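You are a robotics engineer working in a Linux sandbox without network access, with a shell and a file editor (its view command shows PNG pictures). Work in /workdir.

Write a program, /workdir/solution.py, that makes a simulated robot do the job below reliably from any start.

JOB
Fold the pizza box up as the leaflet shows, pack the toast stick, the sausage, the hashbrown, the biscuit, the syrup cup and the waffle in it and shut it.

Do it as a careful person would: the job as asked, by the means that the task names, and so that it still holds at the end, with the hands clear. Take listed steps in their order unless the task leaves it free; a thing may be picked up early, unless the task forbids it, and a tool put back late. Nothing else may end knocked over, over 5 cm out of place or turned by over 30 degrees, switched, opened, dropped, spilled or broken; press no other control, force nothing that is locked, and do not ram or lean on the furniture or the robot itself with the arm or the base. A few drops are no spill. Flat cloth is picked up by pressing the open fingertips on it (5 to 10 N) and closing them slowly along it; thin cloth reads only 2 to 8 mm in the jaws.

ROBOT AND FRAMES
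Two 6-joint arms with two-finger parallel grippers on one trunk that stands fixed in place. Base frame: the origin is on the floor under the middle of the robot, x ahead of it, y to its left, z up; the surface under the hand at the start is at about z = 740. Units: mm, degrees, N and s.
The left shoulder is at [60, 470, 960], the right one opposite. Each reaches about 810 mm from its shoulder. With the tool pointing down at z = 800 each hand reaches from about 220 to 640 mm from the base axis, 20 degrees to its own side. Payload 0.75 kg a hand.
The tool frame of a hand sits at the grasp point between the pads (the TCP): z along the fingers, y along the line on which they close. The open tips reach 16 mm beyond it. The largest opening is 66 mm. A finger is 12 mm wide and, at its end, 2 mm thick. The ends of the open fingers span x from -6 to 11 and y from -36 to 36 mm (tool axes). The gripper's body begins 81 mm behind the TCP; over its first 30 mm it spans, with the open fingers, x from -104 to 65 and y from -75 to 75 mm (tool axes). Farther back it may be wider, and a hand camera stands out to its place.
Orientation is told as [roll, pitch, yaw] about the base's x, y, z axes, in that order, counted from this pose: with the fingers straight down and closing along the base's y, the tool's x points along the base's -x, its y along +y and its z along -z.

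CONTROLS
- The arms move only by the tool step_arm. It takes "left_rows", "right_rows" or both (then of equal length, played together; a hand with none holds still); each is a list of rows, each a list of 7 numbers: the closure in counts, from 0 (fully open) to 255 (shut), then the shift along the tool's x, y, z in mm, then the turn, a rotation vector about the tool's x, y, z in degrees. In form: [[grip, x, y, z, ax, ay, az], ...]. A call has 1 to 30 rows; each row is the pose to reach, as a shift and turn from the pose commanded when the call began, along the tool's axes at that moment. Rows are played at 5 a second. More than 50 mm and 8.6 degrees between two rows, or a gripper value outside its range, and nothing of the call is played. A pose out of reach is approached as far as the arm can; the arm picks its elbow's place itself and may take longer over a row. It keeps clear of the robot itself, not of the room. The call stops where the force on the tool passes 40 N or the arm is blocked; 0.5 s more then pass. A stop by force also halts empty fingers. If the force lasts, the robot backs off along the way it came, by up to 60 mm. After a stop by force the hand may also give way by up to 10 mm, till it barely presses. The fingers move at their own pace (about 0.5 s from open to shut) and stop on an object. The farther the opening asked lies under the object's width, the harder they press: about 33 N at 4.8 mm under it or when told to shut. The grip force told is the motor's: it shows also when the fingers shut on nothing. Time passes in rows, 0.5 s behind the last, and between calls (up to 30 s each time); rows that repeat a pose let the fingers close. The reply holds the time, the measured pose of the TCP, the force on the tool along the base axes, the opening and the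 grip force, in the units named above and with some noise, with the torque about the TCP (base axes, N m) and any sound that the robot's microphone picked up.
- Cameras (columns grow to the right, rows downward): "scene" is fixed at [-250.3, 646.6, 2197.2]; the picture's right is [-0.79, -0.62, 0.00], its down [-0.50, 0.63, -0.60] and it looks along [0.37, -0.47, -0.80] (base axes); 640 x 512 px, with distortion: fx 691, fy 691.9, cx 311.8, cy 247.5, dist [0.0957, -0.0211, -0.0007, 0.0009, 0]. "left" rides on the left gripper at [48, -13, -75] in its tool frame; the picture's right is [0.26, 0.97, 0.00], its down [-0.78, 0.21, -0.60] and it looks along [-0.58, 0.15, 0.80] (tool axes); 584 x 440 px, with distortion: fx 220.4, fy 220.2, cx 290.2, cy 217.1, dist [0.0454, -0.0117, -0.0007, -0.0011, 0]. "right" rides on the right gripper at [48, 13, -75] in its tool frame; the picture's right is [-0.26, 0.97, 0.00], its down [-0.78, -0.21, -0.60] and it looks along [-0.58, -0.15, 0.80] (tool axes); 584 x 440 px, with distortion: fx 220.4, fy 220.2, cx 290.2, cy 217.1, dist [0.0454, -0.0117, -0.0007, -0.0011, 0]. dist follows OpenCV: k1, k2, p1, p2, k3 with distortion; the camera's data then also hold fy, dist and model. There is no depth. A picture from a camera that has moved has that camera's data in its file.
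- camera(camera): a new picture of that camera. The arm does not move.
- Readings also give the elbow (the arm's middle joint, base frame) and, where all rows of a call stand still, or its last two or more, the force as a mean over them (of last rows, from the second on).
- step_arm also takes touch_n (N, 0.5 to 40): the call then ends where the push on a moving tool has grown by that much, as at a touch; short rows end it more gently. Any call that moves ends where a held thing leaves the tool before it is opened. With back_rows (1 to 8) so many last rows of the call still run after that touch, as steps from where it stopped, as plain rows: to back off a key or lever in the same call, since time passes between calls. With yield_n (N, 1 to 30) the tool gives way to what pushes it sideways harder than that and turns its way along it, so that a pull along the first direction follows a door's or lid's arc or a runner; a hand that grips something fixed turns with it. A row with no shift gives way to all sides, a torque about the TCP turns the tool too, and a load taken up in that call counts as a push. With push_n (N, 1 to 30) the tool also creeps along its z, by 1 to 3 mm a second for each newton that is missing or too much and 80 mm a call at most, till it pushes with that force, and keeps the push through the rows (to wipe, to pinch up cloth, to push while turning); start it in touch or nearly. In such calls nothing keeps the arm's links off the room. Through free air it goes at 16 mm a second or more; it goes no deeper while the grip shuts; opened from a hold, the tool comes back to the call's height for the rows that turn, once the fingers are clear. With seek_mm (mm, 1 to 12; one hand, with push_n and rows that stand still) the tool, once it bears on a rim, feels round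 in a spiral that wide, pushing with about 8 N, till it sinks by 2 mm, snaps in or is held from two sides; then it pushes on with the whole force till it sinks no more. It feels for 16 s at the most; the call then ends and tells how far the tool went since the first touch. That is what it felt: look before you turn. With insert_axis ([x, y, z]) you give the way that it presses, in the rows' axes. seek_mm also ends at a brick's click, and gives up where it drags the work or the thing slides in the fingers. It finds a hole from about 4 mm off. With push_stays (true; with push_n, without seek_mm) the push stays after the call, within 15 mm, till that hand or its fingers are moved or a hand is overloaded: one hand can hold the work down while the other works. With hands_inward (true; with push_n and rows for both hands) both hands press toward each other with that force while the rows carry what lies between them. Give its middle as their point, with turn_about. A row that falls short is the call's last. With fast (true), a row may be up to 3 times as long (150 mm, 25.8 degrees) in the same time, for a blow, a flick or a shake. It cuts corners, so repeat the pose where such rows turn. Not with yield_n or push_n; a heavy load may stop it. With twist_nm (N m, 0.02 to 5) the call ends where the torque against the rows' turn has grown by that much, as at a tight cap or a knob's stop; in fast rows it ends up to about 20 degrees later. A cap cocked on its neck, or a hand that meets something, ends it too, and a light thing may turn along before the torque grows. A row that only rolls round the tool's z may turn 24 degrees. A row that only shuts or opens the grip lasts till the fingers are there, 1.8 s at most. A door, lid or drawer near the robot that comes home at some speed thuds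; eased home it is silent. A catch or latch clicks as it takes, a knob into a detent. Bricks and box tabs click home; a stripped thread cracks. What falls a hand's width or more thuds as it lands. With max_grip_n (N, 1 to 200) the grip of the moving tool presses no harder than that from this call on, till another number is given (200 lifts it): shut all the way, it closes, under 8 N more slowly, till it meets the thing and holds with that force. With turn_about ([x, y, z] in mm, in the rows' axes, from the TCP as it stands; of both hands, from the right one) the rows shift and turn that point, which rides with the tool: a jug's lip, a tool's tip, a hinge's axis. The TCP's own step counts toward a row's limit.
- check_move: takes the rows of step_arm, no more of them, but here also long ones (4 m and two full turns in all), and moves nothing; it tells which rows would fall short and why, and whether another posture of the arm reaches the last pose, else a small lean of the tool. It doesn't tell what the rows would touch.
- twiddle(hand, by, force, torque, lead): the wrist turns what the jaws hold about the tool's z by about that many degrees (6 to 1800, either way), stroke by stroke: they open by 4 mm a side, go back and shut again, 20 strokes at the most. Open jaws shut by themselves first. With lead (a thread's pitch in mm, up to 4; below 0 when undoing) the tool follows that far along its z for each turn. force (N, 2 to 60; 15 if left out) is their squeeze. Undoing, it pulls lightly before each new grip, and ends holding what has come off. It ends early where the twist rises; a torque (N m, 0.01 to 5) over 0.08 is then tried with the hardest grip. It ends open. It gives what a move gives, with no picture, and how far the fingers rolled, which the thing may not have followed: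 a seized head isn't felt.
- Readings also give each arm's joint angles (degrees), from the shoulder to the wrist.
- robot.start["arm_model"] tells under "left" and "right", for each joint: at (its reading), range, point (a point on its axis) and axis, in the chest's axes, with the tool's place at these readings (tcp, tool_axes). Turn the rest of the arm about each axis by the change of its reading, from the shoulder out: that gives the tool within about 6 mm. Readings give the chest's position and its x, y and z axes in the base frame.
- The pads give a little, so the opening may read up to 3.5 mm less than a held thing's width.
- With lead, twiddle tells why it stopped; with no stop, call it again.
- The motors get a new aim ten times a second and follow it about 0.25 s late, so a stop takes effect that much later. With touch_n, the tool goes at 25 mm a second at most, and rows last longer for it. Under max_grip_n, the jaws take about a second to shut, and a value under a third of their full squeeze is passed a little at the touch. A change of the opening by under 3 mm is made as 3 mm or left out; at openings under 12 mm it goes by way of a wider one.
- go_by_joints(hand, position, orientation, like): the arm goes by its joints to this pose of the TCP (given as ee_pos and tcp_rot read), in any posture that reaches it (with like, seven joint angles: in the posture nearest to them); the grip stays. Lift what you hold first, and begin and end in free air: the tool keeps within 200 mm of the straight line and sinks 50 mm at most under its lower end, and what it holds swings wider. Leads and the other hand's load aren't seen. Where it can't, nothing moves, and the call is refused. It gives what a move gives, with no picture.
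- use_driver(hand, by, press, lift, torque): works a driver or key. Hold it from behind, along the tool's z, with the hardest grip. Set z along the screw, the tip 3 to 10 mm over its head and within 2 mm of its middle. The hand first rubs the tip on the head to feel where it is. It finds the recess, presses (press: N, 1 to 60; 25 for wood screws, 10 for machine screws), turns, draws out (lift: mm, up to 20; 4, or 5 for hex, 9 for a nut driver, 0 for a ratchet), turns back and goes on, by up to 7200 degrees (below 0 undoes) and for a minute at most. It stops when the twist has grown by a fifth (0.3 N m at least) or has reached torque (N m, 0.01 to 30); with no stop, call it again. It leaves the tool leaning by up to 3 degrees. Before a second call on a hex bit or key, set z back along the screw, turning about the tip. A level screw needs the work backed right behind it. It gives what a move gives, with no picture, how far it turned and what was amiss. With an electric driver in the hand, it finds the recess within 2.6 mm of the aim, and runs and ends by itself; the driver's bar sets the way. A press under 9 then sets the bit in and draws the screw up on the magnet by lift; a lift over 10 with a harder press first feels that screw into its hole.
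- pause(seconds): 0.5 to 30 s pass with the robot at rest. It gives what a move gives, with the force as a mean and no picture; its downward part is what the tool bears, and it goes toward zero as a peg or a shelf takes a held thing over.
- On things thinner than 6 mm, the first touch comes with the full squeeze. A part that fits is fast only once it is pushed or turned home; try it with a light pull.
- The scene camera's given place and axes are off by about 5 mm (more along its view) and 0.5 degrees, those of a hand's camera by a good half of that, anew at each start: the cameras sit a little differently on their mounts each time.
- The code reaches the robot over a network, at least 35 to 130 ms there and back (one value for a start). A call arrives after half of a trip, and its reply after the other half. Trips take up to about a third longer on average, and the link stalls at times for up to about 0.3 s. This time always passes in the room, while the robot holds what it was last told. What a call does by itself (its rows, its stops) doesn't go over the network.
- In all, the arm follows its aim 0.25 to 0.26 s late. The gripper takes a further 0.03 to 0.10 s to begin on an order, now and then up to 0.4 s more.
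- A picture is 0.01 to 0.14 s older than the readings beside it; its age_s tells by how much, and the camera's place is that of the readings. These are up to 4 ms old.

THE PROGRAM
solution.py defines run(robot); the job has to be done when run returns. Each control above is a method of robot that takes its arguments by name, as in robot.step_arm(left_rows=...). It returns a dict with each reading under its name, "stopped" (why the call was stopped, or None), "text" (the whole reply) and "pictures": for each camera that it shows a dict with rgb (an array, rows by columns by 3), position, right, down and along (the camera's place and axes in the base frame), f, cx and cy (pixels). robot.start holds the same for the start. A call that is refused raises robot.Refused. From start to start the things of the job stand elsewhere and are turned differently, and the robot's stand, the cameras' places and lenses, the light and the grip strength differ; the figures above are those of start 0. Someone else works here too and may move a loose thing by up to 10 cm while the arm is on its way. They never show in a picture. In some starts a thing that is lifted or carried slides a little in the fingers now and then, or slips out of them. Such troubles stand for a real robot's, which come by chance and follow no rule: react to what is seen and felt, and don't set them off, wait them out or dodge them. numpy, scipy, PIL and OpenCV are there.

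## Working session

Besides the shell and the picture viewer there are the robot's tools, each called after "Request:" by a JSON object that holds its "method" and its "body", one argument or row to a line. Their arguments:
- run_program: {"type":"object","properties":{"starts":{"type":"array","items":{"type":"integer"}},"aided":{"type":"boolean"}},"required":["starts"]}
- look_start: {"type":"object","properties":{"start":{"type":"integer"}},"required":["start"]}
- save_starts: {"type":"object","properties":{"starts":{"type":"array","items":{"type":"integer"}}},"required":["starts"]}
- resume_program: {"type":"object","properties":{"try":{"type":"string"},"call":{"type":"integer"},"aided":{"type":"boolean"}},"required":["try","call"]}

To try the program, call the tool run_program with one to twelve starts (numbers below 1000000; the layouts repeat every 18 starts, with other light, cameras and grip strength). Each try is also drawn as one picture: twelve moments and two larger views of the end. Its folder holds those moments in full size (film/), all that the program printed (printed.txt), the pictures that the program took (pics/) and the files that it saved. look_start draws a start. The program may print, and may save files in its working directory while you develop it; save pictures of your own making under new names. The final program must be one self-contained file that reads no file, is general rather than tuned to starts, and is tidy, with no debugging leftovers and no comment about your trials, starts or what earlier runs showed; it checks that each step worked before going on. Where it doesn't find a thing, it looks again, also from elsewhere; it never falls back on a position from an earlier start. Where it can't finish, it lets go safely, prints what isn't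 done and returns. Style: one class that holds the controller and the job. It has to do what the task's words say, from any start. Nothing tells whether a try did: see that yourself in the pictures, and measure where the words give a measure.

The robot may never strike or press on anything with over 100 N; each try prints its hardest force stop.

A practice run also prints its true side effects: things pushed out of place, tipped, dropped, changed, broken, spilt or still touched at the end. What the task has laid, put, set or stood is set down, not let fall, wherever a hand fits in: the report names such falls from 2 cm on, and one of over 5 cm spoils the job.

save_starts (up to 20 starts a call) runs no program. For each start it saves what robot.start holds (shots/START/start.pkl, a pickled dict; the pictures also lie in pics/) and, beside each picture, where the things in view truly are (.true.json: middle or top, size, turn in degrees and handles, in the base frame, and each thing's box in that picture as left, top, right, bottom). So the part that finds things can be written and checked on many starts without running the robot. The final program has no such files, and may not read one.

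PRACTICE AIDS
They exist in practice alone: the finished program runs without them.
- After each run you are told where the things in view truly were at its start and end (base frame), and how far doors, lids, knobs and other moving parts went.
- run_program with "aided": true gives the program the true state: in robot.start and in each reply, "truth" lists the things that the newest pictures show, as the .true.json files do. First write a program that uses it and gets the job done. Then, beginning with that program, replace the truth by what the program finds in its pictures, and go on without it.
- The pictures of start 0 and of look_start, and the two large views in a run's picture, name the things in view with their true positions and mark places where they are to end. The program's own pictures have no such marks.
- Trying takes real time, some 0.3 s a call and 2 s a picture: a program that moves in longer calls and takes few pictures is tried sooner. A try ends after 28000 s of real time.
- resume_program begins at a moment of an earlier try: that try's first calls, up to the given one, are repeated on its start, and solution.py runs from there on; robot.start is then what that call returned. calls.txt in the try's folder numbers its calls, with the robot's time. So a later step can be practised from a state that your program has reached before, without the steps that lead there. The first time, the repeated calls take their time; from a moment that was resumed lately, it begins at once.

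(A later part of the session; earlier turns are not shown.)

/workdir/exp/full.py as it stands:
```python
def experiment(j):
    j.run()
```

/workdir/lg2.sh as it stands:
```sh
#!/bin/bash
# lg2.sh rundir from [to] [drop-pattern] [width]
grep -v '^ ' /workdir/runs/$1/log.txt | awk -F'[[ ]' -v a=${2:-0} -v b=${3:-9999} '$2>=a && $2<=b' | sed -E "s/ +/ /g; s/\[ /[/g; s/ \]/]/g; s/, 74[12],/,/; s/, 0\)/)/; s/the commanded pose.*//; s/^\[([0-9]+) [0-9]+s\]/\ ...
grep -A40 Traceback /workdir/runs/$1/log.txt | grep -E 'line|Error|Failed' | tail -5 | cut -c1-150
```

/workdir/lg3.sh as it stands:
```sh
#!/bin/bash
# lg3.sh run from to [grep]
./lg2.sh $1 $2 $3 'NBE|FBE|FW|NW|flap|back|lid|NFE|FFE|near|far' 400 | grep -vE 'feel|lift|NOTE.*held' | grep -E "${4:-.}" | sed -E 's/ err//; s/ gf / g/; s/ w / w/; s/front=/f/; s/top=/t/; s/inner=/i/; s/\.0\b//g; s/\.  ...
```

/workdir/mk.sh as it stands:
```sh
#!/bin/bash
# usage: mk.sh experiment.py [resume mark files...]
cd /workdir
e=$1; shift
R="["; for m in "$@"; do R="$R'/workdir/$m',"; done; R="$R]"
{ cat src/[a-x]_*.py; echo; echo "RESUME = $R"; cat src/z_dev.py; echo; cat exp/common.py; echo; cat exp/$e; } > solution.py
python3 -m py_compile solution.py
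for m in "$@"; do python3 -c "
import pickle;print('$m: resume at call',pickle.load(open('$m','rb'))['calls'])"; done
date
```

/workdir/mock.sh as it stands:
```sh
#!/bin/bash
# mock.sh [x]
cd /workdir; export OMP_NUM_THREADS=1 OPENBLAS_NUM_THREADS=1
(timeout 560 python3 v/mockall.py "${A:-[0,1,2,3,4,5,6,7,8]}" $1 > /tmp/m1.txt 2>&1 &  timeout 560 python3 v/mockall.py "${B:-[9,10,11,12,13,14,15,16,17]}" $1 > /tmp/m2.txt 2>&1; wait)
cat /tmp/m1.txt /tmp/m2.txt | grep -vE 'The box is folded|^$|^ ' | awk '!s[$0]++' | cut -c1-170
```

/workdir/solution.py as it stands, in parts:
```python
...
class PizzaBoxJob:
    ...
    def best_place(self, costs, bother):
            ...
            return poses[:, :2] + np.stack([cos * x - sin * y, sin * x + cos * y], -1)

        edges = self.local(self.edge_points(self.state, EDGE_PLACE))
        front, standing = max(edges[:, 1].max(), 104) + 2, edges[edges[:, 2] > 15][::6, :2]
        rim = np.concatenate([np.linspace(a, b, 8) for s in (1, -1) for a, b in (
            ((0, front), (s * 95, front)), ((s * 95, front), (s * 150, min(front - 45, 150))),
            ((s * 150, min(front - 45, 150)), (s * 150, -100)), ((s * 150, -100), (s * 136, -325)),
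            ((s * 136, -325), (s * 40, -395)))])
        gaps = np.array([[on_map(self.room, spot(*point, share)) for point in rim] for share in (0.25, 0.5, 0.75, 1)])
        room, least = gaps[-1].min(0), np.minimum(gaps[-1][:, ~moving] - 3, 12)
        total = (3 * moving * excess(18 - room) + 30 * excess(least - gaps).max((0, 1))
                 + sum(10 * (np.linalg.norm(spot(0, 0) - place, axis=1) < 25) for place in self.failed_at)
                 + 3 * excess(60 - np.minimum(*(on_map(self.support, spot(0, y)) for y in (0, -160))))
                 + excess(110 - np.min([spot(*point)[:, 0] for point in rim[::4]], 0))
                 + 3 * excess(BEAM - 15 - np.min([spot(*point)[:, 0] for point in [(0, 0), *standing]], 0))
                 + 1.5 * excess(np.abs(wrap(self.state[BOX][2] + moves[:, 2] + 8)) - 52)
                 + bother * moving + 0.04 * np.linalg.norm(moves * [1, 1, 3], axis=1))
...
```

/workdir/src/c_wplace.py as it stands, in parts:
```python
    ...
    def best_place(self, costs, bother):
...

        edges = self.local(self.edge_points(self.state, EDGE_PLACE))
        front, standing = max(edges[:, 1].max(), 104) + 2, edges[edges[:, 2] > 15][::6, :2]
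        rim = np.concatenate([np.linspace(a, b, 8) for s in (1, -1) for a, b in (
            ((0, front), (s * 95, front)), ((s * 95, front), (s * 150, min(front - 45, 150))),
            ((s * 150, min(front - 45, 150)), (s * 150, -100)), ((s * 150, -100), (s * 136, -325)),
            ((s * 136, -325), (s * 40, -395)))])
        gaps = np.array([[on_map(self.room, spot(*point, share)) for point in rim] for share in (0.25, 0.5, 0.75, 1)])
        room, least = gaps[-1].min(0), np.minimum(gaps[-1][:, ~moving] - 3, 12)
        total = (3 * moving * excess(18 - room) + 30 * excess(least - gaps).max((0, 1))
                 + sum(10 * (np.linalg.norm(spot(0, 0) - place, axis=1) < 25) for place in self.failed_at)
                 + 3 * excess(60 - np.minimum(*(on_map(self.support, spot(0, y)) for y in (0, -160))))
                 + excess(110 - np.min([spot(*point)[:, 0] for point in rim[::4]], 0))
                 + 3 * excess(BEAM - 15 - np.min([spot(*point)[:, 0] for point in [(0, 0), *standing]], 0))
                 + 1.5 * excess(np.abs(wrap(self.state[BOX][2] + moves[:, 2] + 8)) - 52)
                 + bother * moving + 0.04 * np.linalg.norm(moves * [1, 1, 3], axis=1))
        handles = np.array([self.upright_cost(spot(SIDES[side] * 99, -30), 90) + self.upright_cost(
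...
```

```bash
cd /workdir; grep -E "place|MARK (inner|ready|flap|stage7)|RETRY|pin tray" /tmp/mock/log15.txt | sed -E 's/ +/ /g; s/^\[[0-9]+ [0-9]+s\] //' | tail -24 | tr '\n' ';'; sed -i 's/np.minimum(gaps\[-1\]\[:, ~moving\] - 3, 12)/np.minimum(gaps[-1][:, ~moving] - 3, 9)/' src/c_wplace.py; ./mk.sh full.py >/dev/null; echo; A="[15]" B="[8]" ./mock.sh x;  grep -E "place|MARK (inner|ready|flap|stage7)|RETRY|pin tray" /tmp/mock/log15.txt | sed -E 's/ +/ /g; s/^\[[0-9]+ [0-9]+s\] //' | tail -24 | tr '\n' ';'
```

```text
place [0. 0. 0.] 45 45 now 45 room 3;place [-36. 0. 6.] 58 40 now 78 room 18;place [0. 0. 0.] 40 40 now 40 room 18;MARK inner;place [24. 36. 0.] 18 0 now 85 room 24;place [0. 0. 0.] 0 0 now 0 room 24;place [-96. 36. 18.] 154 134 now 348 room 27;place [0. 0. 0.] 134 134 now 134 room 27;MARK ready;place [ 36. -84. 36.] 44 22 now 59 room 22;place [0. 0. 0.] 22 22 now 22 room 22;place [0. 0. 0.] 32 32 now 32 room 14;place [ 96. 132. -48.] 35 11 now 40 room 21;place [0. 0. 0.] 11 11 now 11 room 21;MARK flap;place [-36. 0. 0.] 248 226 now 264 room 17;place [0. 0. 0.] 226 226 now 226 room 17;pin tray (1, (-20, 22, 5.0), 22, -30);RETRY fold_back the left hand can't reach [ 385. -216. 757.];place [-72. -24. 48.] 231 203 now 236 room 33;place [ 0. 24. 0.] 194 151 now 203 room 14;place [0. 0. 0.] 151 151 now 151 room 14;pin tray (1, (0, 98, 58), 25, -5);MARK stage7;
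15 t 1202 shifts 8 front [ 286 -281   -2] 691 back [ 326 -242   33] 663 front:1 0 20 |
8 t 1205 shifts 8 front [ 301 -309   -3] 722 back [ 374 -236    3] 680 front:1 16 58 |
place [0. 0. 0.] 34 34 now 34 room -8;place [0. 0. 0.] 0 0 now 0 room 3;place [0. 0. 0.] 0 0 now 0 room 3;place [0. 0. 0.] 0 0 now 0 room 3;place [0. 0. 0.] 45 45 now 45 room 3;place [-36. 0. 6.] 58 40 now 78 room 18;place [0. 0. 0.] 40 40 now 40 room 18;MARK inner;place [24. 36. 0.] 18 0 now 85 room 24;place [0. 0. 0.] 0 0 now 0 room 24;place [-108. 60. 18.] 143 94 now 348 room 13;place [0. 0. 0.] 106 94 now 106 room 13;MARK ready;place [ 48. -108. 36.] 44 22 now 67 room 22;place [0. 0. 0.] 22 22 now 22 room 22;place [0. 0. 0.] 32 32 now 32 room 14;place [ 96. 132. -48.] 35 11 now 40 room 21;place [0. 0. 0.] 11 11 now 11 room 21;MARK flap;place [-84. -24. 36.] 243 221 now 264 room 20;place [-24. 24. 12.] 195 151 now 221 room 14;place [0. 0. 0.] 151 151 now 151 room 14;pin tray (1, (0, 98, 58), 25, -5);MARK stage7;
```

```bash
cd /workdir; sed -i 's/for share in (0.25, 0.5, 0.75, 1)/for share in (1,)/' solution.py; A="[15,0,13]" B="[8,9,11]" ./mock.sh x; for k in 15 8 0; do grep -E "place|MARK (inner|ready|flap|stage7)" /tmp/mock/log$k.txt | sed -E 's/ +/ /g; s/^\[[0-9]+ [0-9]+s\] //' | grep -B1 -E 'MARK (ready|stage7)' | tr '\n' ';'; echo; done
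```

```text
15 t 1192 shifts 7 front [ 296 -282   -2] 695 back [ 326 -243   33] 663 front:1 0 16 |
0 t 1217 shifts 10 front [ 302 -274   -2] 690 back [ 351 -213   15] 643 front:1 0 14 |
13 t 1317 shifts 9 front [ 360 -253    6] 687 back [ 377 -165    0] 622 front:1 0 11 |
8 t 1205 shifts 8 front [ 301 -309   -3] 722 back [ 374 -236    3] 680 front:1 16 58 |
9 t 1192 shifts 6 front [ 340 -248   -6] 684 back [ 369 -161    5] 610 front:1 4 14 |
11 t 1275 shifts 9 front [ 359 -235   -2] 677 back [ 397 -137    2] 606 front:1 4 12 |
place [0. 0. 0.] 83 83 now 83 room 10;MARK ready;--;place [0. 0. 0.] 153 153 now 153 room 15;MARK stage7;
place [0. 0. 0.] 141 141 now 141 room 13;MARK ready;--;place [0. 0. 0.] 181 181 now 181 room 20;MARK stage7;
place [0. 0. 0.] 63 63 now 63 room 9;MARK ready;--;place [0. 0. 0.] 115 115 now 115 room 17;MARK stage7;
```

```bash
cd /workdir; ./mk.sh full.py; ./lg3.sh 081_start281 92 101 | cut -c1-150; ./lg3.sh 081_start281 283 291 | cut -c1-150; grep -h RETRY runs/081_start*/log.txt | sed -E 's/^\[[0-9]+ [0-9]+s\] RETRY //' | cut -c1-70 | sort | uniq -c | sort -rn
```

```text
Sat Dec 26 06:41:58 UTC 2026
93 table 0.57 card 2.87 [1.1 0.6 0.2] w65.1 g0.1 F [-0.9 -1.2 11] (471,-217,-56)
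95 pinch 60.2 inset 5.2 [1.3 0.6 -0.1] w59.2 g12.6 F [2.3 0.7 24.5] (472,-219,-56)
98 NOTE ['stopped in row 2 (right hand): the force on the tool passed its limit at 40 N (the readings are from after the stop); 
100 RETRY fold_easiest the arm stopped short: stopped in row 2 (right hand): the force on the tool passed its limit at 40 N (the readin
284 pinch 62.8 inset 11.9 [0 -1 0.1] w60.9 g7.8 F [1.7 3.1 16.7] (527,-448,7) i18
287 rolled 34 55.9 inset 4.4 [-0.5 3.6 -0.5] w46.4 g0.1 F [4.6 4.1 16] (526,-449,7) t12 i49
288 NOTE ['stopped in row 2 (right hand): the force on the tool passed its limit at 40 N (the readings are from after the stop); 
290 RETRY fold_easiest the arm stopped short: stopped in row 2 (right hand): the force on the tool passed its limit at 40 N (the readin
      4 close_front the left hand doesn't get under the front wall
      3 fold_easiest the near wing panel doesn't stand
      3 fold_easiest the inner panel doesn't stand
      2 fold_easiest the arm stopped short: stopped in row 2 (right hand): the
      2 fold_back the box can't be found
      1 shut the flap is caught on the front wall
      1 fold_easiest the arm stopped short: stopped in row 6 (right hand): the
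      1 fold_easiest the arm stopped short: stopped in row 10 (right hand): th
      1 fold_back the wing isn't between the fingers
      1 fold_back the right hand can't reach [ 481. -142.  902.]
      1 fold_back the right hand can't reach [ 481. -141.  903.]
      1 fold_back the right hand can't reach [ 480. -142.  902.]
      1 close_front the left hand's camera doesn't see the box
      1 close_front the front wall's tabs aren't in their slots
```

Request:
{"method": "run_program", "body": {
  "starts": [281,279,288,289,290,291,296,300,301,303,304,305],
  "aided": true
}}

```text
start 281: the program ran to its end; ended at 2205 s after 950 calls; force stops 0; side effects: none; picture: runs/082_start281/film.png
truly, at the start (base frame, mm): pizza box middle [486.0, -276.0, 741.0], turned 166.0 degrees; toast stick middle [469.0, 256.0, 762.0], turned -176.0 degrees; pizza box inside top [486.0, -278.0, 743.0], turned 166.0 degrees; sausage middle [481.0, 196.0, 762.0], turned 179.0 degrees; hashbrown middle [518.0, 117.0, 760.0], turned -90.0 degrees; biscuit middle [428.0, 114.0, 764.0], turned -178.0 degrees; syrup cup middle [521.0, 22.0, 763.0], turned -178.0 degrees; waffle middle [431.0, 27.0, 760.0], turned -175.0 degrees; pizza box right side middle [366.0, -247.0, 741.0], turned to 0.0 degrees (shut 90.0, open 0.0); pizza box right front ear middle [397.0, -123.0, 741.0], turned to -0.0 degrees (shut 90.0, open 0.0); serving board middle [472.0, 141.0, 746.0], turned -178.0 degrees; pizza box right back ear middle [336.0, -370.0, 741.0], turned to 0.0 degrees (shut 90.0, open 0.0); pizza box front wall middle [517.0, -152.0, 741.0], turned to -0.0 degrees (shut 90.0, open 0.0); pizza box wall top middle [524.0, -123.0, 741.0], turned to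 -0.0 degrees (shut 90.0, open 0.0); pizza box inner wall middle [531.0, -95.0, 741.0], turned to 0.0 degrees (shut 90.0, open 0.0); pizza box back wall middle [455.0, -401.0, 741.0], turned to -0.0 degrees (shut 90.0, open 0.0)
truly, at the end (base frame, mm): pizza box middle [386.0, -111.0, 741.0], turned 175.0 degrees; pizza box inside top [386.0, -113.0, 743.0], turned 175.0 degrees
truly, parts that move: pizza box right side turns from 90 (shut) to 0 (open) degrees: 0 at the start, 0 to 146.2 on the way, 89.6 at the end; pizza box right front ear turns from 90 (shut) to 0 (open) degrees: -0 at the start, -23.7 to 144.4 on the way, 89.6 at the end; pizza box right back ear turns from 90 (shut) to 0 (open) degrees: 0 at the start, -24 to 160.9 on the way, 90.3 at the end; pizza box front wall turns from 90 (shut) to 0 (open) degrees: -0 at the start, -0.2 to 90.8 on the way, 89.6 at the end; pizza box wall top turns from 90 (shut) to 0 (open) degrees: -0 at the start, -0.5 to 80.5 on the way, 78.1 at the end; pizza box inner wall turns from 90 (shut) to 0 (open) degrees: 0 at the start, 0 to 127.6 on the way, 101 at the end; pizza box back wall turns from 90 (shut) to 0 (open) degrees: -0 at the start, -0.5 to 90.6 on the way, 88 at the end; pizza box lid flap turns from 90 (shut) to 0 (open) degrees: 0 at the start, 0 to 123.3 on the way, 85.9 at the end
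The box is folded, packed and shut.

start 279: the program ran to its end; ended at 2260 s after 1031 calls; force stops 3, the hardest at 41 N; side effects: none; picture: runs/082_start279/film.png
truly, at the start (base frame, mm): pizza box middle [427.0, -320.0, 741.0], turned 157.0 degrees; toast stick middle [315.0, 9.0, 762.0], turned -4.0 degrees; pizza box inside top [427.0, -322.0, 743.0], turned 157.0 degrees; sausage middle [311.0, 70.0, 762.0], turned -9.0 degrees; hashbrown middle [285.0, 153.0, 760.0], turned 82.0 degrees; biscuit middle [374.0, 144.0, 764.0], turned -6.0 degrees; syrup cup middle [295.0, 248.0, 763.0], turned -6.0 degrees; waffle middle [384.0, 230.0, 760.0], turned -3.0 degrees; serving board middle [327.0, 123.0, 746.0], turned -6.0 degrees; pizza box right front ear middle [365.0, -154.0, 741.0], turned to -0.0 degrees (shut 90.0, open 0.0); pizza box right side middle [314.0, -271.0, 741.0], turned to 0.0 degrees (shut 90.0, open 0.0); pizza box front wall middle [478.0, -202.0, 741.0], turned to -0.0 degrees (shut 90.0, open 0.0); pizza box wall top middle [490.0, -175.0, 741.0], turned to -0.0 degrees (shut 90.0, open 0.0); pizza box inner wall middle [502.0, -148.0, 741.0], turned to 0.0 degrees (shut 90.0, open 0.0); pizza box right back ear middle [264.0, -388.0, 741.0], turned to 0.0 degrees (shut 90.0, open 0.0)
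truly, at the end (base frame, mm): 
truly, parts that move: pizza box right front ear turns from 90 (shut) to 0 (open) degrees: -0 at the start, -27.5 to 140.6 on the way, 89.6 at the end; pizza box right side turns from 90 (shut) to 0 (open) degrees: 0 at the start, 0 to 147.6 on the way, 89.5 at the end; pizza box front wall turns from 90 (shut) to 0 (open) degrees: -0 at the start, -0.2 to 90.9 on the way, 89.6 at the end; pizza box wall top turns from 90 (shut) to 0 (open) degrees: -0 at the start, -0 to 81 on the way, 78.6 at the end; pizza box inner wall turns from 90 (shut) to 0 (open) degrees: 0 at the start, -0.1 to 133.4 on the way, 100.5 at the end; pizza box right back ear turns from 90 (shut) to 0 (open) degrees: 0 at the start, -27.8 to 157.7 on the way, 89.5 at the end; pizza box left lid wing turns from 90 (shut) to 0 (open) degrees: 0 at the start, 0 to 163.5 on the way, 97.7 at the end; pizza box lid flap turns from 90 (shut) to 0 (open) degrees: 0 at the start, 0 to 121 on the way, 86.2 at the end
The box is folded, packed and shut.

start 288: the program ran to its end; ended at 3410 s after 1255 calls; force stops 0; side effects: none; picture: runs/082_start288/film.png
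truly, at the start (base frame, mm): pizza box middle [384.0, -298.0, 741.0], turned 172.0 degrees; toast stick middle [312.0, 92.0, 762.0], turned -100.0 degrees; pizza box inside top [384.0, -300.0, 743.0], turned 172.0 degrees; sausage middle [373.0, 90.0, 762.0], turned -105.0 degrees; hashbrown middle [459.0, 108.0, 760.0], turned -14.0 degrees; biscuit middle [440.0, 20.0, 764.0], turned -102.0 degrees; syrup cup middle [552.0, 89.0, 763.0], turned -102.0 degrees; waffle middle [526.0, 2.0, 760.0], turned -99.0 degrees; pizza box left side middle [506.0, -316.0, 741.0], turned to 0.0 degrees (shut 90.0, open 0.0); pizza box left back ear middle [487.0, -443.0, 741.0], turned to 0.0 degrees (shut 90.0, open 0.0); pizza box back wall middle [366.0, -425.0, 741.0], turned to -0.0 degrees (shut 90.0, open 0.0); pizza box left front ear middle [525.0, -190.0, 741.0], turned to -0.0 degrees (shut 90.0, open 0.0); pizza box front wall middle [403.0, -172.0, 741.0], turned to -0.0 degrees (shut 90.0, open 0.0); pizza box wall top middle [408.0, -142.0, 741.0], turned to -0.0 degrees (shut 90.0, open 0.0); pizza box right side middle [263.0, -280.0, 741.0], turned to 0.0 degrees (shut 90.0, open 0.0); serving board middle [425.0, 69.0, 746.0], turned -102.0 degrees
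truly, at the end (base frame, mm): pizza box middle [355.0, -136.0, 741.0], turned 180.0 degrees; toast stick middle [298.0, -180.0, 753.0], turned -93.0 degrees; pizza box inside top [355.0, -138.0, 743.0], turned 180.0 degrees; sausage middle [346.0, -190.0, 753.0], turned -89.0 degrees; hashbrown middle [401.0, -187.0, 751.0], turned 92.0 degrees; biscuit middle [300.0, -86.0, 755.0], turned -19.0 degrees; syrup cup middle [350.0, -112.0, 754.0], turned -128.0 degrees; waffle middle [408.0, -95.0, 751.0], turned -179.0 degrees; pizza box lid flap middle [354.0, -355.0, 963.0], turned to 58.8 degrees (shut 90.0, open 0.0)
truly, parts that move: pizza box left side turns from 90 (shut) to 0 (open) degrees: 0 at the start, 0 to 148.1 on the way, 89.4 at the end; pizza box left back ear turns from 90 (shut) to 0 (open) degrees: 0 at the start, -28.3 to 160.1 on the way, 94.4 at the end; pizza box back wall turns from 90 (shut) to 0 (open) degrees: -0 at the start, -0.5 to 35 on the way, 34.8 at the end; pizza box left front ear turns from 90 (shut) to 0 (open) degrees: -0 at the start, -27.9 to 142.2 on the way, 89.6 at the end; pizza box front wall turns from 90 (shut) to 0 (open) degrees: -0 at the start, -0.2 to 90.5 on the way, 89.6 at the end; pizza box wall top turns from 90 (shut) to 0 (open) degrees: -0 at the start, -0.1 to 80.7 on the way, 78.4 at the end; pizza box right side turns from 90 (shut) to 0 (open) degrees: 0 at the start, 0 to 149.4 on the way, 88.6 at the end; pizza box lid flap turns from 90 (shut) to 0 (open) degrees: 0 at the start, 0 to 116.4 on the way, 58.8 at the end
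self.reading['time_s'] > 3400: raise TimeoutError
                                      ^^^^^^^^^^^^^^^^^^
TimeoutError

start 289: the program ran to its end; ended at 2291 s after 1019 calls; force stops 0; side effects: none; picture: runs/082_start289/film.png
truly, at the start (base frame, mm): pizza box middle [410.0, -128.0, 741.0], turned 153.0 degrees; toast stick middle [383.0, 187.0, 762.0], turned 5.0 degrees; pizza box inside top [410.0, -129.0, 743.0], turned 153.0 degrees; sausage middle [370.0, 247.0, 762.0], turned 0.0 degrees; hashbrown middle [331.0, 325.0, 760.0], turned 91.0 degrees; biscuit middle [421.0, 329.0, 764.0], turned 3.0 degrees; syrup cup middle [326.0, 420.0, 763.0], turned 3.0 degrees; waffle middle [416.0, 416.0, 760.0], turned 6.0 degrees; pizza box right front ear middle [360.0, 42.0, 741.0], turned to -0.0 degrees (shut 90.0, open 0.0); pizza box right side middle [301.0, -71.0, 741.0], turned to 0.0 degrees (shut 90.0, open 0.0); pizza box front wall middle [469.0, -14.0, 741.0], turned to -0.0 degrees (shut 90.0, open 0.0); pizza box wall top middle [483.0, 13.0, 741.0], turned to -0.0 degrees (shut 90.0, open 0.0); pizza box inner wall middle [496.0, 39.0, 741.0], turned to 0.0 degrees (shut 90.0, open 0.0); pizza box right back ear middle [243.0, -185.0, 741.0], turned to 0.0 degrees (shut 90.0, open 0.0); serving board middle [377.0, 302.0, 746.0], turned 3.0 degrees; pizza box back wall middle [351.0, -242.0, 741.0], turned to -0.0 degrees (shut 90.0, open 0.0)
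truly, at the end (base frame, mm): pizza box middle [383.0, -41.0, 741.0], turned -176.0 degrees; biscuit middle [321.0, 8.0, 755.0], turned -65.0 degrees
truly, parts that move: pizza box right front ear turns from 90 (shut) to 0 (open) degrees: -0 at the start, -25.9 to 143.3 on the way, 89.6 at the end; pizza box right side turns from 90 (shut) to 0 (open) degrees: 0 at the start, 0 to 146.8 on the way, 89.6 at the end; pizza box front wall turns from 90 (shut) to 0 (open) degrees: -0 at the start, -0.2 to 90.5 on the way, 89.6 at the end; pizza box wall top turns from 90 (shut) to 0 (open) degrees: -0 at the start, -0.1 to 80.2 on the way, 77.4 at the end; pizza box inner wall turns from 90 (shut) to 0 (open) degrees: 0 at the start, 0 to 132.3 on the way, 101.7 at the end; pizza box right back ear turns from 90 (shut) to 0 (open) degrees: 0 at the start, -26.1 to 157.1 on the way, 93.7 at the end; pizza box back wall turns from 90 (shut) to 0 (open) degrees: -0 at the start, -1.1 to 90.6 on the way, 87.8 at the end; pizza box left lid wing turns from 90 (shut) to 0 (open) degrees: 0 at the start, 0 to 163.6 on the way, 97.1 at the end
The box is folded, packed and shut.

start 290: the program ran to its end; ended at 2364 s after 1064 calls; force stops 1, the hardest at 40 N; side effects: none; picture: runs/082_start290/film.png
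truly, at the start (base frame, mm): pizza box middle [432.0, -237.0, 741.0], turned 166.0 degrees; toast stick middle [558.0, 60.0, 762.0], turned 71.0 degrees; pizza box inside top [432.0, -238.0, 743.0], turned 166.0 degrees; sausage middle [499.0, 72.0, 762.0], turned 66.0 degrees; hashbrown middle [412.0, 68.0, 760.0], turned 157.0 degrees; biscuit middle [444.0, 152.0, 764.0], turned 69.0 degrees; syrup cup middle [323.0, 102.0, 763.0], turned 69.0 degrees; waffle middle [362.0, 183.0, 760.0], turned 72.0 degrees; pizza box right front ear middle [343.0, -83.0, 741.0], turned to -0.0 degrees (shut 90.0, open 0.0); pizza box right side middle [313.0, -207.0, 741.0], turned to 0.0 degrees (shut 90.0, open 0.0); pizza box front wall middle [463.0, -112.0, 741.0], turned to -0.0 degrees (shut 90.0, open 0.0); serving board middle [451.0, 101.0, 746.0], turned 69.0 degrees; pizza box wall top middle [470.0, -83.0, 741.0], turned to -0.0 degrees (shut 90.0, open 0.0); pizza box inner wall middle [477.0, -55.0, 741.0], turned to 0.0 degrees (shut 90.0, open 0.0); pizza box right back ear middle [282.0, -331.0, 741.0], turned to 0.0 degrees (shut 90.0, open 0.0); pizza box back wall middle [401.0, -361.0, 741.0], turned to -0.0 degrees (shut 90.0, open 0.0)
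truly, at the end (base frame, mm): 
truly, parts that move: pizza box right front ear turns from 90 (shut) to 0 (open) degrees: -0 at the start, -44 to 143.4 on the way, 89.6 at the end; pizza box right side turns from 90 (shut) to 0 (open) degrees: 0 at the start, 0 to 150.7 on the way, 89.6 at the end; pizza box front wall turns from 90 (shut) to 0 (open) degrees: -0 at the start, -3.5 to 90.5 on the way, 89.6 at the end; pizza box wall top turns from 90 (shut) to 0 (open) degrees: -0 at the start, -0.9 to 80.8 on the way, 78.2 at the end; pizza box inner wall turns from 90 (shut) to 0 (open) degrees: 0 at the start, 0 to 134.5 on the way, 100.9 at the end; pizza box right back ear turns from 90 (shut) to 0 (open) degrees: 0 at the start, -44 to 161.2 on the way, 95.7 at the end; pizza box back wall turns from 90 (shut) to 0 (open) degrees: -0 at the start, -0.4 to 90.6 on the way, 87.9 at the end; pizza box lid flap turns from 90 (shut) to 0 (open) degrees: 0 at the start, 0 to 125.5 on the way, 86.3 at the end
The box is folded, packed and shut.

start 291: the program ran to its end; ended at 2625 s after 1190 calls; force stops 0; side effects: none; picture: runs/082_start291/film.png
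truly, at the start (base frame, mm): pizza box middle [350.0, -251.0, 741.0], turned -167.0 degrees; toast stick middle [305.0, 97.0, 762.0], turned -37.0 degrees; pizza box inside top [351.0, -253.0, 743.0], turned -167.0 degrees; sausage middle [335.0, 150.0, 762.0], turned -42.0 degrees; hashbrown middle [357.0, 235.0, 760.0], turned 49.0 degrees; biscuit middle [428.0, 179.0, 764.0], turned -39.0 degrees; syrup cup middle [417.0, 309.0, 763.0], turned -39.0 degrees; waffle middle [482.0, 246.0, 760.0], turned -36.0 degrees; serving board middle [377.0, 187.0, 746.0], turned -39.0 degrees; pizza box inner wall middle [308.0, -68.0, 741.0], turned to -0.0 degrees (shut 90.0, open 0.0); pizza box wall top middle [315.0, -97.0, 741.0], turned to -0.0 degrees (shut 90.0, open 0.0); pizza box front wall middle [321.0, -126.0, 741.0], turned to -0.0 degrees (shut 90.0, open 0.0); pizza box right front ear middle [202.0, -154.0, 741.0], turned to -0.0 degrees (shut 90.0, open 0.0); pizza box left front ear middle [441.0, -99.0, 741.0], turned to -0.0 degrees (shut 90.0, open 0.0); pizza box right side middle [230.0, -279.0, 741.0], turned to 0.0 degrees (shut 90.0, open 0.0); pizza box left side middle [470.0, -223.0, 741.0], turned to 0.0 degrees (shut 90.0, open 0.0)
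truly, at the end (base frame, mm): 
truly, parts that move: pizza box inner wall turns from 90 (shut) to 0 (open) degrees: -0 at the start, -0 to 123.3 on the way, 99.8 at the end; pizza box wall top turns from 90 (shut) to 0 (open) degrees: -0 at the start, -0.9 to 81 on the way, 79.3 at the end; pizza box front wall turns from 90 (shut) to 0 (open) degrees: -0 at the start, -0.2 to 90.8 on the way, 89.6 at the end; pizza box right front ear turns from 90 (shut) to 0 (open) degrees: -0 at the start, -26.5 to 141.6 on the way, 89.6 at the end; pizza box left front ear turns from 90 (shut) to 0 (open) degrees: -0 at the start, -18.6 to 143.2 on the way, 89.6 at the end; pizza box right side turns from 90 (shut) to 0 (open) degrees: 0 at the start, 0 to 147.2 on the way, 89.5 at the end; pizza box left side turns from 90 (shut) to 0 (open) degrees: 0 at the start, 0 to 144.4 on the way, 89.5 at the end; pizza box lid flap turns from 90 (shut) to 0 (open) degrees: 0 at the start, 0 to 117.3 on the way, 86.4 at the end
The box is folded, packed and shut.

start 296: the program ran to its end; ended at 2023 s after 922 calls; force stops 0; side effects: none; picture: runs/082_start296/film.png
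truly, at the start (base frame, mm): pizza box middle [347.0, -325.0, 741.0], turned -166.0 degrees; toast stick middle [320.0, -27.0, 762.0], turned -24.0 degrees; pizza box inside top [347.0, -327.0, 743.0], turned -166.0 degrees; sausage middle [338.0, 32.0, 762.0], turned -29.0 degrees; hashbrown middle [342.0, 119.0, 760.0], turned 62.0 degrees; biscuit middle [423.0, 79.0, 764.0], turned -26.0 degrees; syrup cup middle [384.0, 204.0, 763.0], turned -26.0 degrees; waffle middle [461.0, 157.0, 760.0], turned -23.0 degrees; pizza box left side middle [466.0, -296.0, 741.0], turned to 0.0 degrees (shut 90.0, open 0.0); pizza box left front ear middle [436.0, -172.0, 741.0], turned to -0.0 degrees (shut 90.0, open 0.0); pizza box front wall middle [316.0, -201.0, 741.0], turned to -0.0 degrees (shut 90.0, open 0.0); pizza box wall top middle [309.0, -172.0, 741.0], turned to -0.0 degrees (shut 90.0, open 0.0); pizza box inner wall middle [302.0, -143.0, 741.0], turned to 0.0 degrees (shut 90.0, open 0.0); pizza box left back ear middle [497.0, -419.0, 741.0], turned to 0.0 degrees (shut 90.0, open 0.0); serving board middle [371.0, 76.0, 746.0], turned -26.0 degrees; box leaflet middle [716.0, -217.0, 873.0], turned -91.0 degrees
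truly, at the end (base frame, mm): pizza box middle [361.0, -216.0, 741.0], turned -168.0 degrees; toast stick middle [352.0, -326.0, 753.0], turned -86.0 degrees; pizza box inside top [362.0, -217.0, 743.0], turned -168.0 degrees; sausage middle [375.0, -257.0, 753.0], turned -86.0 degrees; hashbrown middle [416.0, -269.0, 751.0], turned -104.0 degrees; biscuit middle [423.0, 79.0, 764.0], turned -26.0 degrees; syrup cup middle [384.0, 204.0, 763.0], turned -26.0 degrees; waffle middle [461.0, 157.0, 760.0], turned -23.0 degrees; serving board middle [371.0, 76.0, 746.0], turned -26.0 degrees; pizza box wall top middle [341.0, -119.0, 795.0], turned to 77.5 degrees (shut 90.0, open 0.0); pizza box front wall middle [340.0, -116.0, 768.0], turned to 89.6 degrees (shut 90.0, open 0.0); pizza box lid flap middle [430.0, -543.0, 837.0], turned to 66.1 degrees (shut 90.0, open 0.0); pizza box right lid wing middle [321.0, -469.0, 799.0], turned to 91.5 degrees (shut 90.0, open 0.0); pizza box left side middle [456.0, -196.0, 768.0], turned to 88.4 degrees (shut 90.0, open 0.0); pizza box right side middle [267.0, -235.0, 768.0], turned to 91.4 degrees (shut 90.0, open 0.0); pizza box lid middle [411.0, -455.0, 778.0], turned to 22.2 degrees (shut 90.0, open 0.0)
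truly, parts that move: pizza box left side turns from 90 (shut) to 0 (open) degrees: 0 at the start, 0 to 144.4 on the way, 88.4 at the end; pizza box left front ear turns from 90 (shut) to 0 (open) degrees: -0 at the start, -18.8 to 145 on the way, 89.6 at the end; pizza box front wall turns from 90 (shut) to 0 (open) degrees: -0 at the start, -0.2 to 90.5 on the way, 89.6 at the end; pizza box wall top turns from 90 (shut) to 0 (open) degrees: -0 at the start, -0 to 80.8 on the way, 77.5 at the end; pizza box inner wall turns from 90 (shut) to 0 (open) degrees: 0 at the start, 0 to 138 on the way, 101.5 at the end; pizza box left back ear turns from 90 (shut) to 0 (open) degrees: 0 at the start, -19.2 to 160.2 on the way, 80.1 at the end; pizza box lid flap turns from 90 (shut) to 0 (open) degrees: 0 at the start, 0 to 130 on the way, 66.1 at the end; pizza box lid turns from 90 (shut) to 0 (open) degrees: 0 at the start, -0.2 to 59.4 on the way, 22.2 at the end
Stopped because the toast stick can't be found. Not done: packing the foods, shutting the lid.

start 300: the program ran to its end; ended at 2156 s after 987 calls; force stops 0; side effects: none; picture: runs/082_start300/film.png
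truly, at the start (base frame, mm): pizza box middle [543.0, -251.0, 741.0], turned -175.0 degrees; toast stick middle [453.0, 91.0, 762.0], turned -35.0 degrees; pizza box inside top [543.0, -253.0, 743.0], turned -175.0 degrees; sausage middle [481.0, 145.0, 762.0], turned -40.0 degrees; hashbrown middle [501.0, 230.0, 760.0], turned 51.0 degrees; biscuit middle [573.0, 176.0, 764.0], turned -37.0 degrees; syrup cup middle [558.0, 306.0, 763.0], turned -37.0 degrees; waffle middle [625.0, 246.0, 760.0], turned -34.0 degrees; pizza box right front ear middle [410.0, -134.0, 741.0], turned to -0.0 degrees (shut 90.0, open 0.0); serving board middle [522.0, 183.0, 746.0], turned -37.0 degrees; pizza box right side middle [420.0, -261.0, 741.0], turned to 0.0 degrees (shut 90.0, open 0.0); pizza box inner wall middle [528.0, -64.0, 741.0], turned to -0.0 degrees (shut 90.0, open 0.0); pizza box wall top middle [531.0, -93.0, 741.0], turned to -0.0 degrees (shut 90.0, open 0.0); pizza box front wall middle [533.0, -123.0, 741.0], turned to -0.0 degrees (shut 90.0, open 0.0)
truly, at the end (base frame, mm): pizza box middle [399.0, -86.0, 741.0], turned 177.0 degrees; biscuit middle [345.0, -36.0, 755.0], turned -165.0 degrees
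truly, parts that move: pizza box right front ear turns from 90 (shut) to 0 (open) degrees: -0 at the start, -27.8 to 143.4 on the way, 89.6 at the end; pizza box right side turns from 90 (shut) to 0 (open) degrees: 0 at the start, 0 to 148 on the way, 89.7 at the end; pizza box inner wall turns from 90 (shut) to 0 (open) degrees: -0 at the start, -0.1 to 135.7 on the way, 100.2 at the end; pizza box wall top turns from 90 (shut) to 0 (open) degrees: -0 at the start, -0 to 81.2 on the way, 78.9 at the end; pizza box front wall turns from 90 (shut) to 0 (open) degrees: -0 at the start, -0.2 to 90.5 on the way, 89.6 at the end; pizza box lid flap turns from 90 (shut) to 0 (open) degrees: 0 at the start, 0 to 126.8 on the way, 86.8 at the end; pizza box right lid wing turns from 90 (shut) to 0 (open) degrees: 0 at the start, 0 to 161.8 on the way, 91.7 at the end; pizza box lid turns from 90 (shut) to 0 (open) degrees: 0 at the start, -0.1 to 93.3 on the way, 93.3 at the end
The box is folded, packed and shut.

start 301: the program ran to its end; ended at 2309 s after 1016 calls; force stops 0; side effects: none; picture: runs/082_start301/film.png
truly, at the start (base frame, mm): pizza box middle [503.0, -320.0, 741.0], turned 155.0 degrees; toast stick middle [546.0, 15.0, 762.0], turned 19.0 degrees; pizza box inside top [503.0, -321.0, 743.0], turned 155.0 degrees; sausage middle [519.0, 69.0, 762.0], turned 14.0 degrees; hashbrown middle [461.0, 135.0, 760.0], turned 105.0 degrees; biscuit middle [547.0, 162.0, 764.0], turned 17.0 degrees; syrup cup middle [433.0, 226.0, 763.0], turned 17.0 degrees; waffle middle [521.0, 245.0, 760.0], turned 20.0 degrees; pizza box right front ear middle [446.0, -152.0, 741.0], turned to -0.0 degrees (shut 90.0, open 0.0); pizza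 box right side middle [392.0, -268.0, 741.0], turned to 0.0 degrees (shut 90.0, open 0.0); serving board middle [512.0, 125.0, 746.0], turned 17.0 degrees; pizza box right back ear middle [338.0, -383.0, 741.0], turned to 0.0 degrees (shut 90.0, open 0.0); pizza box front wall middle [558.0, -204.0, 741.0], turned to -0.0 degrees (shut 90.0, open 0.0); pizza box wall top middle [570.0, -177.0, 741.0], turned to -0.0 degrees (shut 90.0, open 0.0); pizza box inner wall middle [583.0, -150.0, 741.0], turned to 0.0 degrees (shut 90.0, open 0.0); pizza box back wall middle [449.0, -436.0, 741.0], turned to -0.0 degrees (shut 90.0, open 0.0)
truly, at the end (base frame, mm): pizza box middle [373.0, -126.0, 741.0], turned 163.0 degrees; biscuit middle [340.0, -59.0, 755.0], turned -25.0 degrees
truly, parts that move: pizza box right front ear turns from 90 (shut) to 0 (open) degrees: -0 at the start, -27.8 to 139.4 on the way, 89.6 at the end; pizza box right side turns from 90 (shut) to 0 (open) degrees: 0 at the start, 0 to 147.9 on the way, 89.6 at the end; pizza box right back ear turns from 90 (shut) to 0 (open) degrees: 0 at the start, -27.8 to 156.4 on the way, 92.5 at the end; pizza box front wall turns from 90 (shut) to 0 (open) degrees: -0 at the start, -0.2 to 90.6 on the way, 89.5 at the end; pizza box wall top turns from 90 (shut) to 0 (open) degrees: -0 at the start, -0.1 to 81.5 on the way, 81.1 at the end; pizza box inner wall turns from 90 (shut) to 0 (open) degrees: 0 at the start, -0.1 to 126.7 on the way, 98.1 at the end; pizza box back wall turns from 90 (shut) to 0 (open) degrees: -0 at the start, -2.2 to 90.5 on the way, 87.8 at the end; pizza box lid flap turns from 90 (shut) to 0 (open) degrees: 0 at the start, 0 to 129.9 on the way, 85.6 at the end
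The box is folded, packed and shut.

start 303: the program ran to its end; ended at 1988 s after 891 calls; force stops 0; side effects: go box front is still touched; picture: runs/082_start303/film.png
truly, at the start (base frame, mm): pizza box middle [427.0, -373.0, 741.0], turned 152.0 degrees; toast stick middle [511.0, -33.0, 762.0], turned 67.0 degrees; pizza box inside top [426.0, -375.0, 743.0], turned 152.0 degrees; sausage middle [452.0, -17.0, 762.0], turned 62.0 degrees; hashbrown middle [365.0, -16.0, 760.0], turned 153.0 degrees; biscuit middle [402.0, 66.0, 764.0], turned 65.0 degrees; syrup cup middle [278.0, 24.0, 763.0], turned 65.0 degrees; waffle middle [323.0, 102.0, 760.0], turned 68.0 degrees; pizza box front wall middle [487.0, -260.0, 741.0], turned to -0.0 degrees (shut 90.0, open 0.0); pizza box right front ear middle [378.0, -203.0, 741.0], turned to -0.0 degrees (shut 90.0, open 0.0); pizza box wall top middle [501.0, -234.0, 741.0], turned to -0.0 degrees (shut 90.0, open 0.0); pizza box right side middle [318.0, -316.0, 741.0], turned to 0.0 degrees (shut 90.0, open 0.0); pizza box inner wall middle [515.0, -208.0, 741.0], turned to 0.0 degrees (shut 90.0, open 0.0); pizza box left front ear middle [596.0, -319.0, 741.0], turned to -0.0 degrees (shut 90.0, open 0.0); pizza box left side middle [536.0, -431.0, 741.0], turned to 0.0 degrees (shut 90.0, open 0.0); pizza box back wall middle [367.0, -487.0, 741.0], turned to -0.0 degrees (shut 90.0, open 0.0)
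truly, at the end (base frame, mm): 
truly, parts that move: pizza box front wall turns from 90 (shut) to 0 (open) degrees: -0 at the start, -1.8 to 90.6 on the way, 89.6 at the end; pizza box right front ear turns from 90 (shut) to 0 (open) degrees: -0 at the start, -49.1 to 143.2 on the way, 89.6 at the end; pizza box wall top turns from 90 (shut) to 0 (open) degrees: -0 at the start, -0.1 to 80.3 on the way, 79 at the end; pizza box right side turns from 90 (shut) to 0 (open) degrees: 0 at the start, 0 to 152.2 on the way, 89.6 at the end; pizza box inner wall turns from 90 (shut) to 0 (open) degrees: 0 at the start, 0 to 125.7 on the way, 100.1 at the end; pizza box left front ear turns from 90 (shut) to 0 (open) degrees: -0 at the start, -16.8 to 143.7 on the way, 89.6 at the end; pizza box left side turns from 90 (shut) to 0 (open) degrees: 0 at the start, 0 to 143.6 on the way, 89.6 at the end; pizza box back wall turns from 90 (shut) to 0 (open) degrees: -0 at the start, -0.6 to 90.5 on the way, 87.8 at the end
The box is folded, packed and shut.

start 304: the program ran to its end; ended at 2284 s after 991 calls; force stops 0; side effects: none; picture: runs/082_start304/film.png
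truly, at the start (base frame, mm): pizza box middle [391.0, -163.0, 741.0], turned 146.0 degrees; toast stick middle [452.0, 113.0, 762.0], turned 26.0 degrees; pizza box inside top [390.0, -164.0, 743.0], turned 146.0 degrees; sausage middle [419.0, 164.0, 762.0], turned 21.0 degrees; hashbrown middle [355.0, 223.0, 760.0], turned 112.0 degrees; biscuit middle [437.0, 259.0, 764.0], turned 24.0 degrees; syrup cup middle [317.0, 310.0, 763.0], turned 24.0 degrees; waffle middle [402.0, 339.0, 760.0], turned 27.0 degrees; pizza box right side middle [289.0, -94.0, 741.0], turned to 0.0 degrees (shut 90.0, open 0.0); serving board middle [406.0, 218.0, 746.0], turned 24.0 degrees; pizza box right front ear middle [361.0, 12.0, 741.0], turned to -0.0 degrees (shut 90.0, open 0.0); pizza box right back ear middle [218.0, -200.0, 741.0], turned to 0.0 degrees (shut 90.0, open 0.0); pizza box front wall middle [463.0, -57.0, 741.0], turned to -0.0 degrees (shut 90.0, open 0.0); pizza box wall top middle [480.0, -32.0, 741.0], turned to -0.0 degrees (shut 90.0, open 0.0); pizza box back wall middle [319.0, -269.0, 741.0], turned to -0.0 degrees (shut 90.0, open 0.0); pizza box inner wall middle [496.0, -7.0, 741.0], turned to 0.0 degrees (shut 90.0, open 0.0)
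truly, at the end (base frame, mm): 
truly, parts that move: pizza box right side turns from 90 (shut) to 0 (open) degrees: 0 at the start, 0 to 142.7 on the way, 89.4 at the end; pizza box right front ear turns from 90 (shut) to 0 (open) degrees: -0 at the start, -17.5 to 140 on the way, 89.6 at the end; pizza box right back ear turns from 90 (shut) to 0 (open) degrees: 0 at the start, -17.5 to 159.3 on the way, 93.3 at the end; pizza box front wall turns from 90 (shut) to 0 (open) degrees: -0 at the start, -0.2 to 90.5 on the way, 89.6 at the end; pizza box wall top turns from 90 (shut) to 0 (open) degrees: -0 at the start, -0.9 to 80.7 on the way, 78.1 at the end; pizza box back wall turns from 90 (shut) to 0 (open) degrees: -0 at the start, -1.2 to 90.6 on the way, 87.7 at the end; pizza box inner wall turns from 90 (shut) to 0 (open) degrees: 0 at the start, 0 to 125.9 on the way, 100.9 at the end; pizza box left lid wing turns from 90 (shut) to 0 (open) degrees: 0 at the start, 0 to 163.2 on the way, 97.4 at the end
The box is folded, packed and shut.

start 305: the program ran to its end; ended at 2721 s after 1170 calls; force stops 0; side effects: none; picture: runs/082_start305/film.png
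truly, at the start (base frame, mm): pizza box middle [490.0, -241.0, 741.0], turned 168.0 degrees; toast stick middle [400.0, 214.0, 762.0], turned -76.0 degrees; pizza box inside top [490.0, -243.0, 743.0], turned 168.0 degrees; sausage middle [457.0, 236.0, 762.0], turned -81.0 degrees; hashbrown middle [528.0, 287.0, 760.0], turned 10.0 degrees; biscuit middle [547.0, 199.0, 764.0], turned -78.0 degrees; syrup cup middle [621.0, 307.0, 763.0], turned -78.0 degrees; waffle middle [632.0, 217.0, 760.0], turned -75.0 degrees; serving board middle [513.0, 238.0, 746.0], turned -78.0 degrees; pizza box right front ear middle [396.0, -91.0, 741.0], turned to -0.0 degrees (shut 90.0, open 0.0); pizza box right side middle [370.0, -216.0, 741.0], turned to 0.0 degrees (shut 90.0, open 0.0); pizza box front wall middle [517.0, -116.0, 741.0], turned to -0.0 degrees (shut 90.0, open 0.0); pizza box wall top middle [523.0, -86.0, 741.0], turned to -0.0 degrees (shut 90.0, open 0.0); pizza box inner wall middle [529.0, -58.0, 741.0], turned to 0.0 degrees (shut 90.0, open 0.0); pizza box right back ear middle [344.0, -341.0, 741.0], turned to 0.0 degrees (shut 90.0, open 0.0)
truly, at the end (base frame, mm): pizza box middle [385.0, -71.0, 741.0], turned -176.0 degrees; toast stick middle [338.0, -115.0, 753.0], turned -86.0 degrees; pizza box inside top [386.0, -73.0, 743.0], turned -176.0 degrees; sausage middle [379.0, -121.0, 753.0], turned -86.0 degrees; hashbrown middle [435.0, -118.0, 751.0], turned -85.0 degrees; biscuit middle [328.0, -22.0, 755.0], turned -141.0 degrees; syrup cup middle [621.0, 307.0, 763.0], turned -78.0 degrees; waffle middle [632.0, 217.0, 760.0], turned -75.0 degrees; pizza box wall top middle [379.0, 27.0, 795.0], turned to 80.2 degrees (shut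 90.0, open 0.0); pizza box inner wall middle [380.0, 23.0, 770.0], turned to 98.9 degrees (shut 90.0, open 0.0); pizza box front wall middle [379.0, 30.0, 768.0], turned to 89.5 degrees (shut 90.0, open 0.0); pizza box right side middle [289.0, -77.0, 768.0], turned to 88.7 degrees (shut 90.0, open 0.0); pizza box left side middle [482.0, -65.0, 768.0], turned to 88.7 degrees (shut 90.0, open 0.0); pizza box right back ear middle [324.0, -171.0, 769.0], turned to 94.5 degrees (shut 90.0, open 0.0); pizza box left back ear middle [459.0, -163.0, 769.0], turned to 93.8 degrees (shut 90.0, open 0.0); pizza box right lid wing middle [304.0, -242.0, 873.0], turned to 90.8 degrees (shut 90.0, open 0.0)
truly, parts that move: pizza box right front ear turns from 90 (shut) to 0 (open) degrees: -0 at the start, -27.8 to 145.3 on the way, 89.6 at the end; pizza box right side turns from 90 (shut) to 0 (open) degrees: 0 at the start, 0 to 147.8 on the way, 88.7 at the end; pizza box front wall turns from 90 (shut) to 0 (open) degrees: -0 at the start, -1.9 to 90.9 on the way, 89.5 at the end; pizza box wall top turns from 90 (shut) to 0 (open) degrees: -0 at the start, -0.1 to 81.4 on the way, 80.2 at the end; pizza box inner wall turns from 90 (shut) to 0 (open) degrees: 0 at the start, -0.1 to 133 on the way, 98.9 at the end; pizza box right back ear turns from 90 (shut) to 0 (open) degrees: 0 at the start, -27.8 to 158.9 on the way, 94.5 at the end; pizza box lid flap turns from 90 (shut) to 0 (open) degrees: 0 at the start, 0 to 134.5 on the way, 71 at the end; pizza box lid turns from 90 (shut) to 0 (open) degrees: 0 at the start, -0.3 to 66.2 on the way, 30.1 at the end
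Stopped because the sausage isn't packed. Not done: packing the foods, shutting the lid.
```

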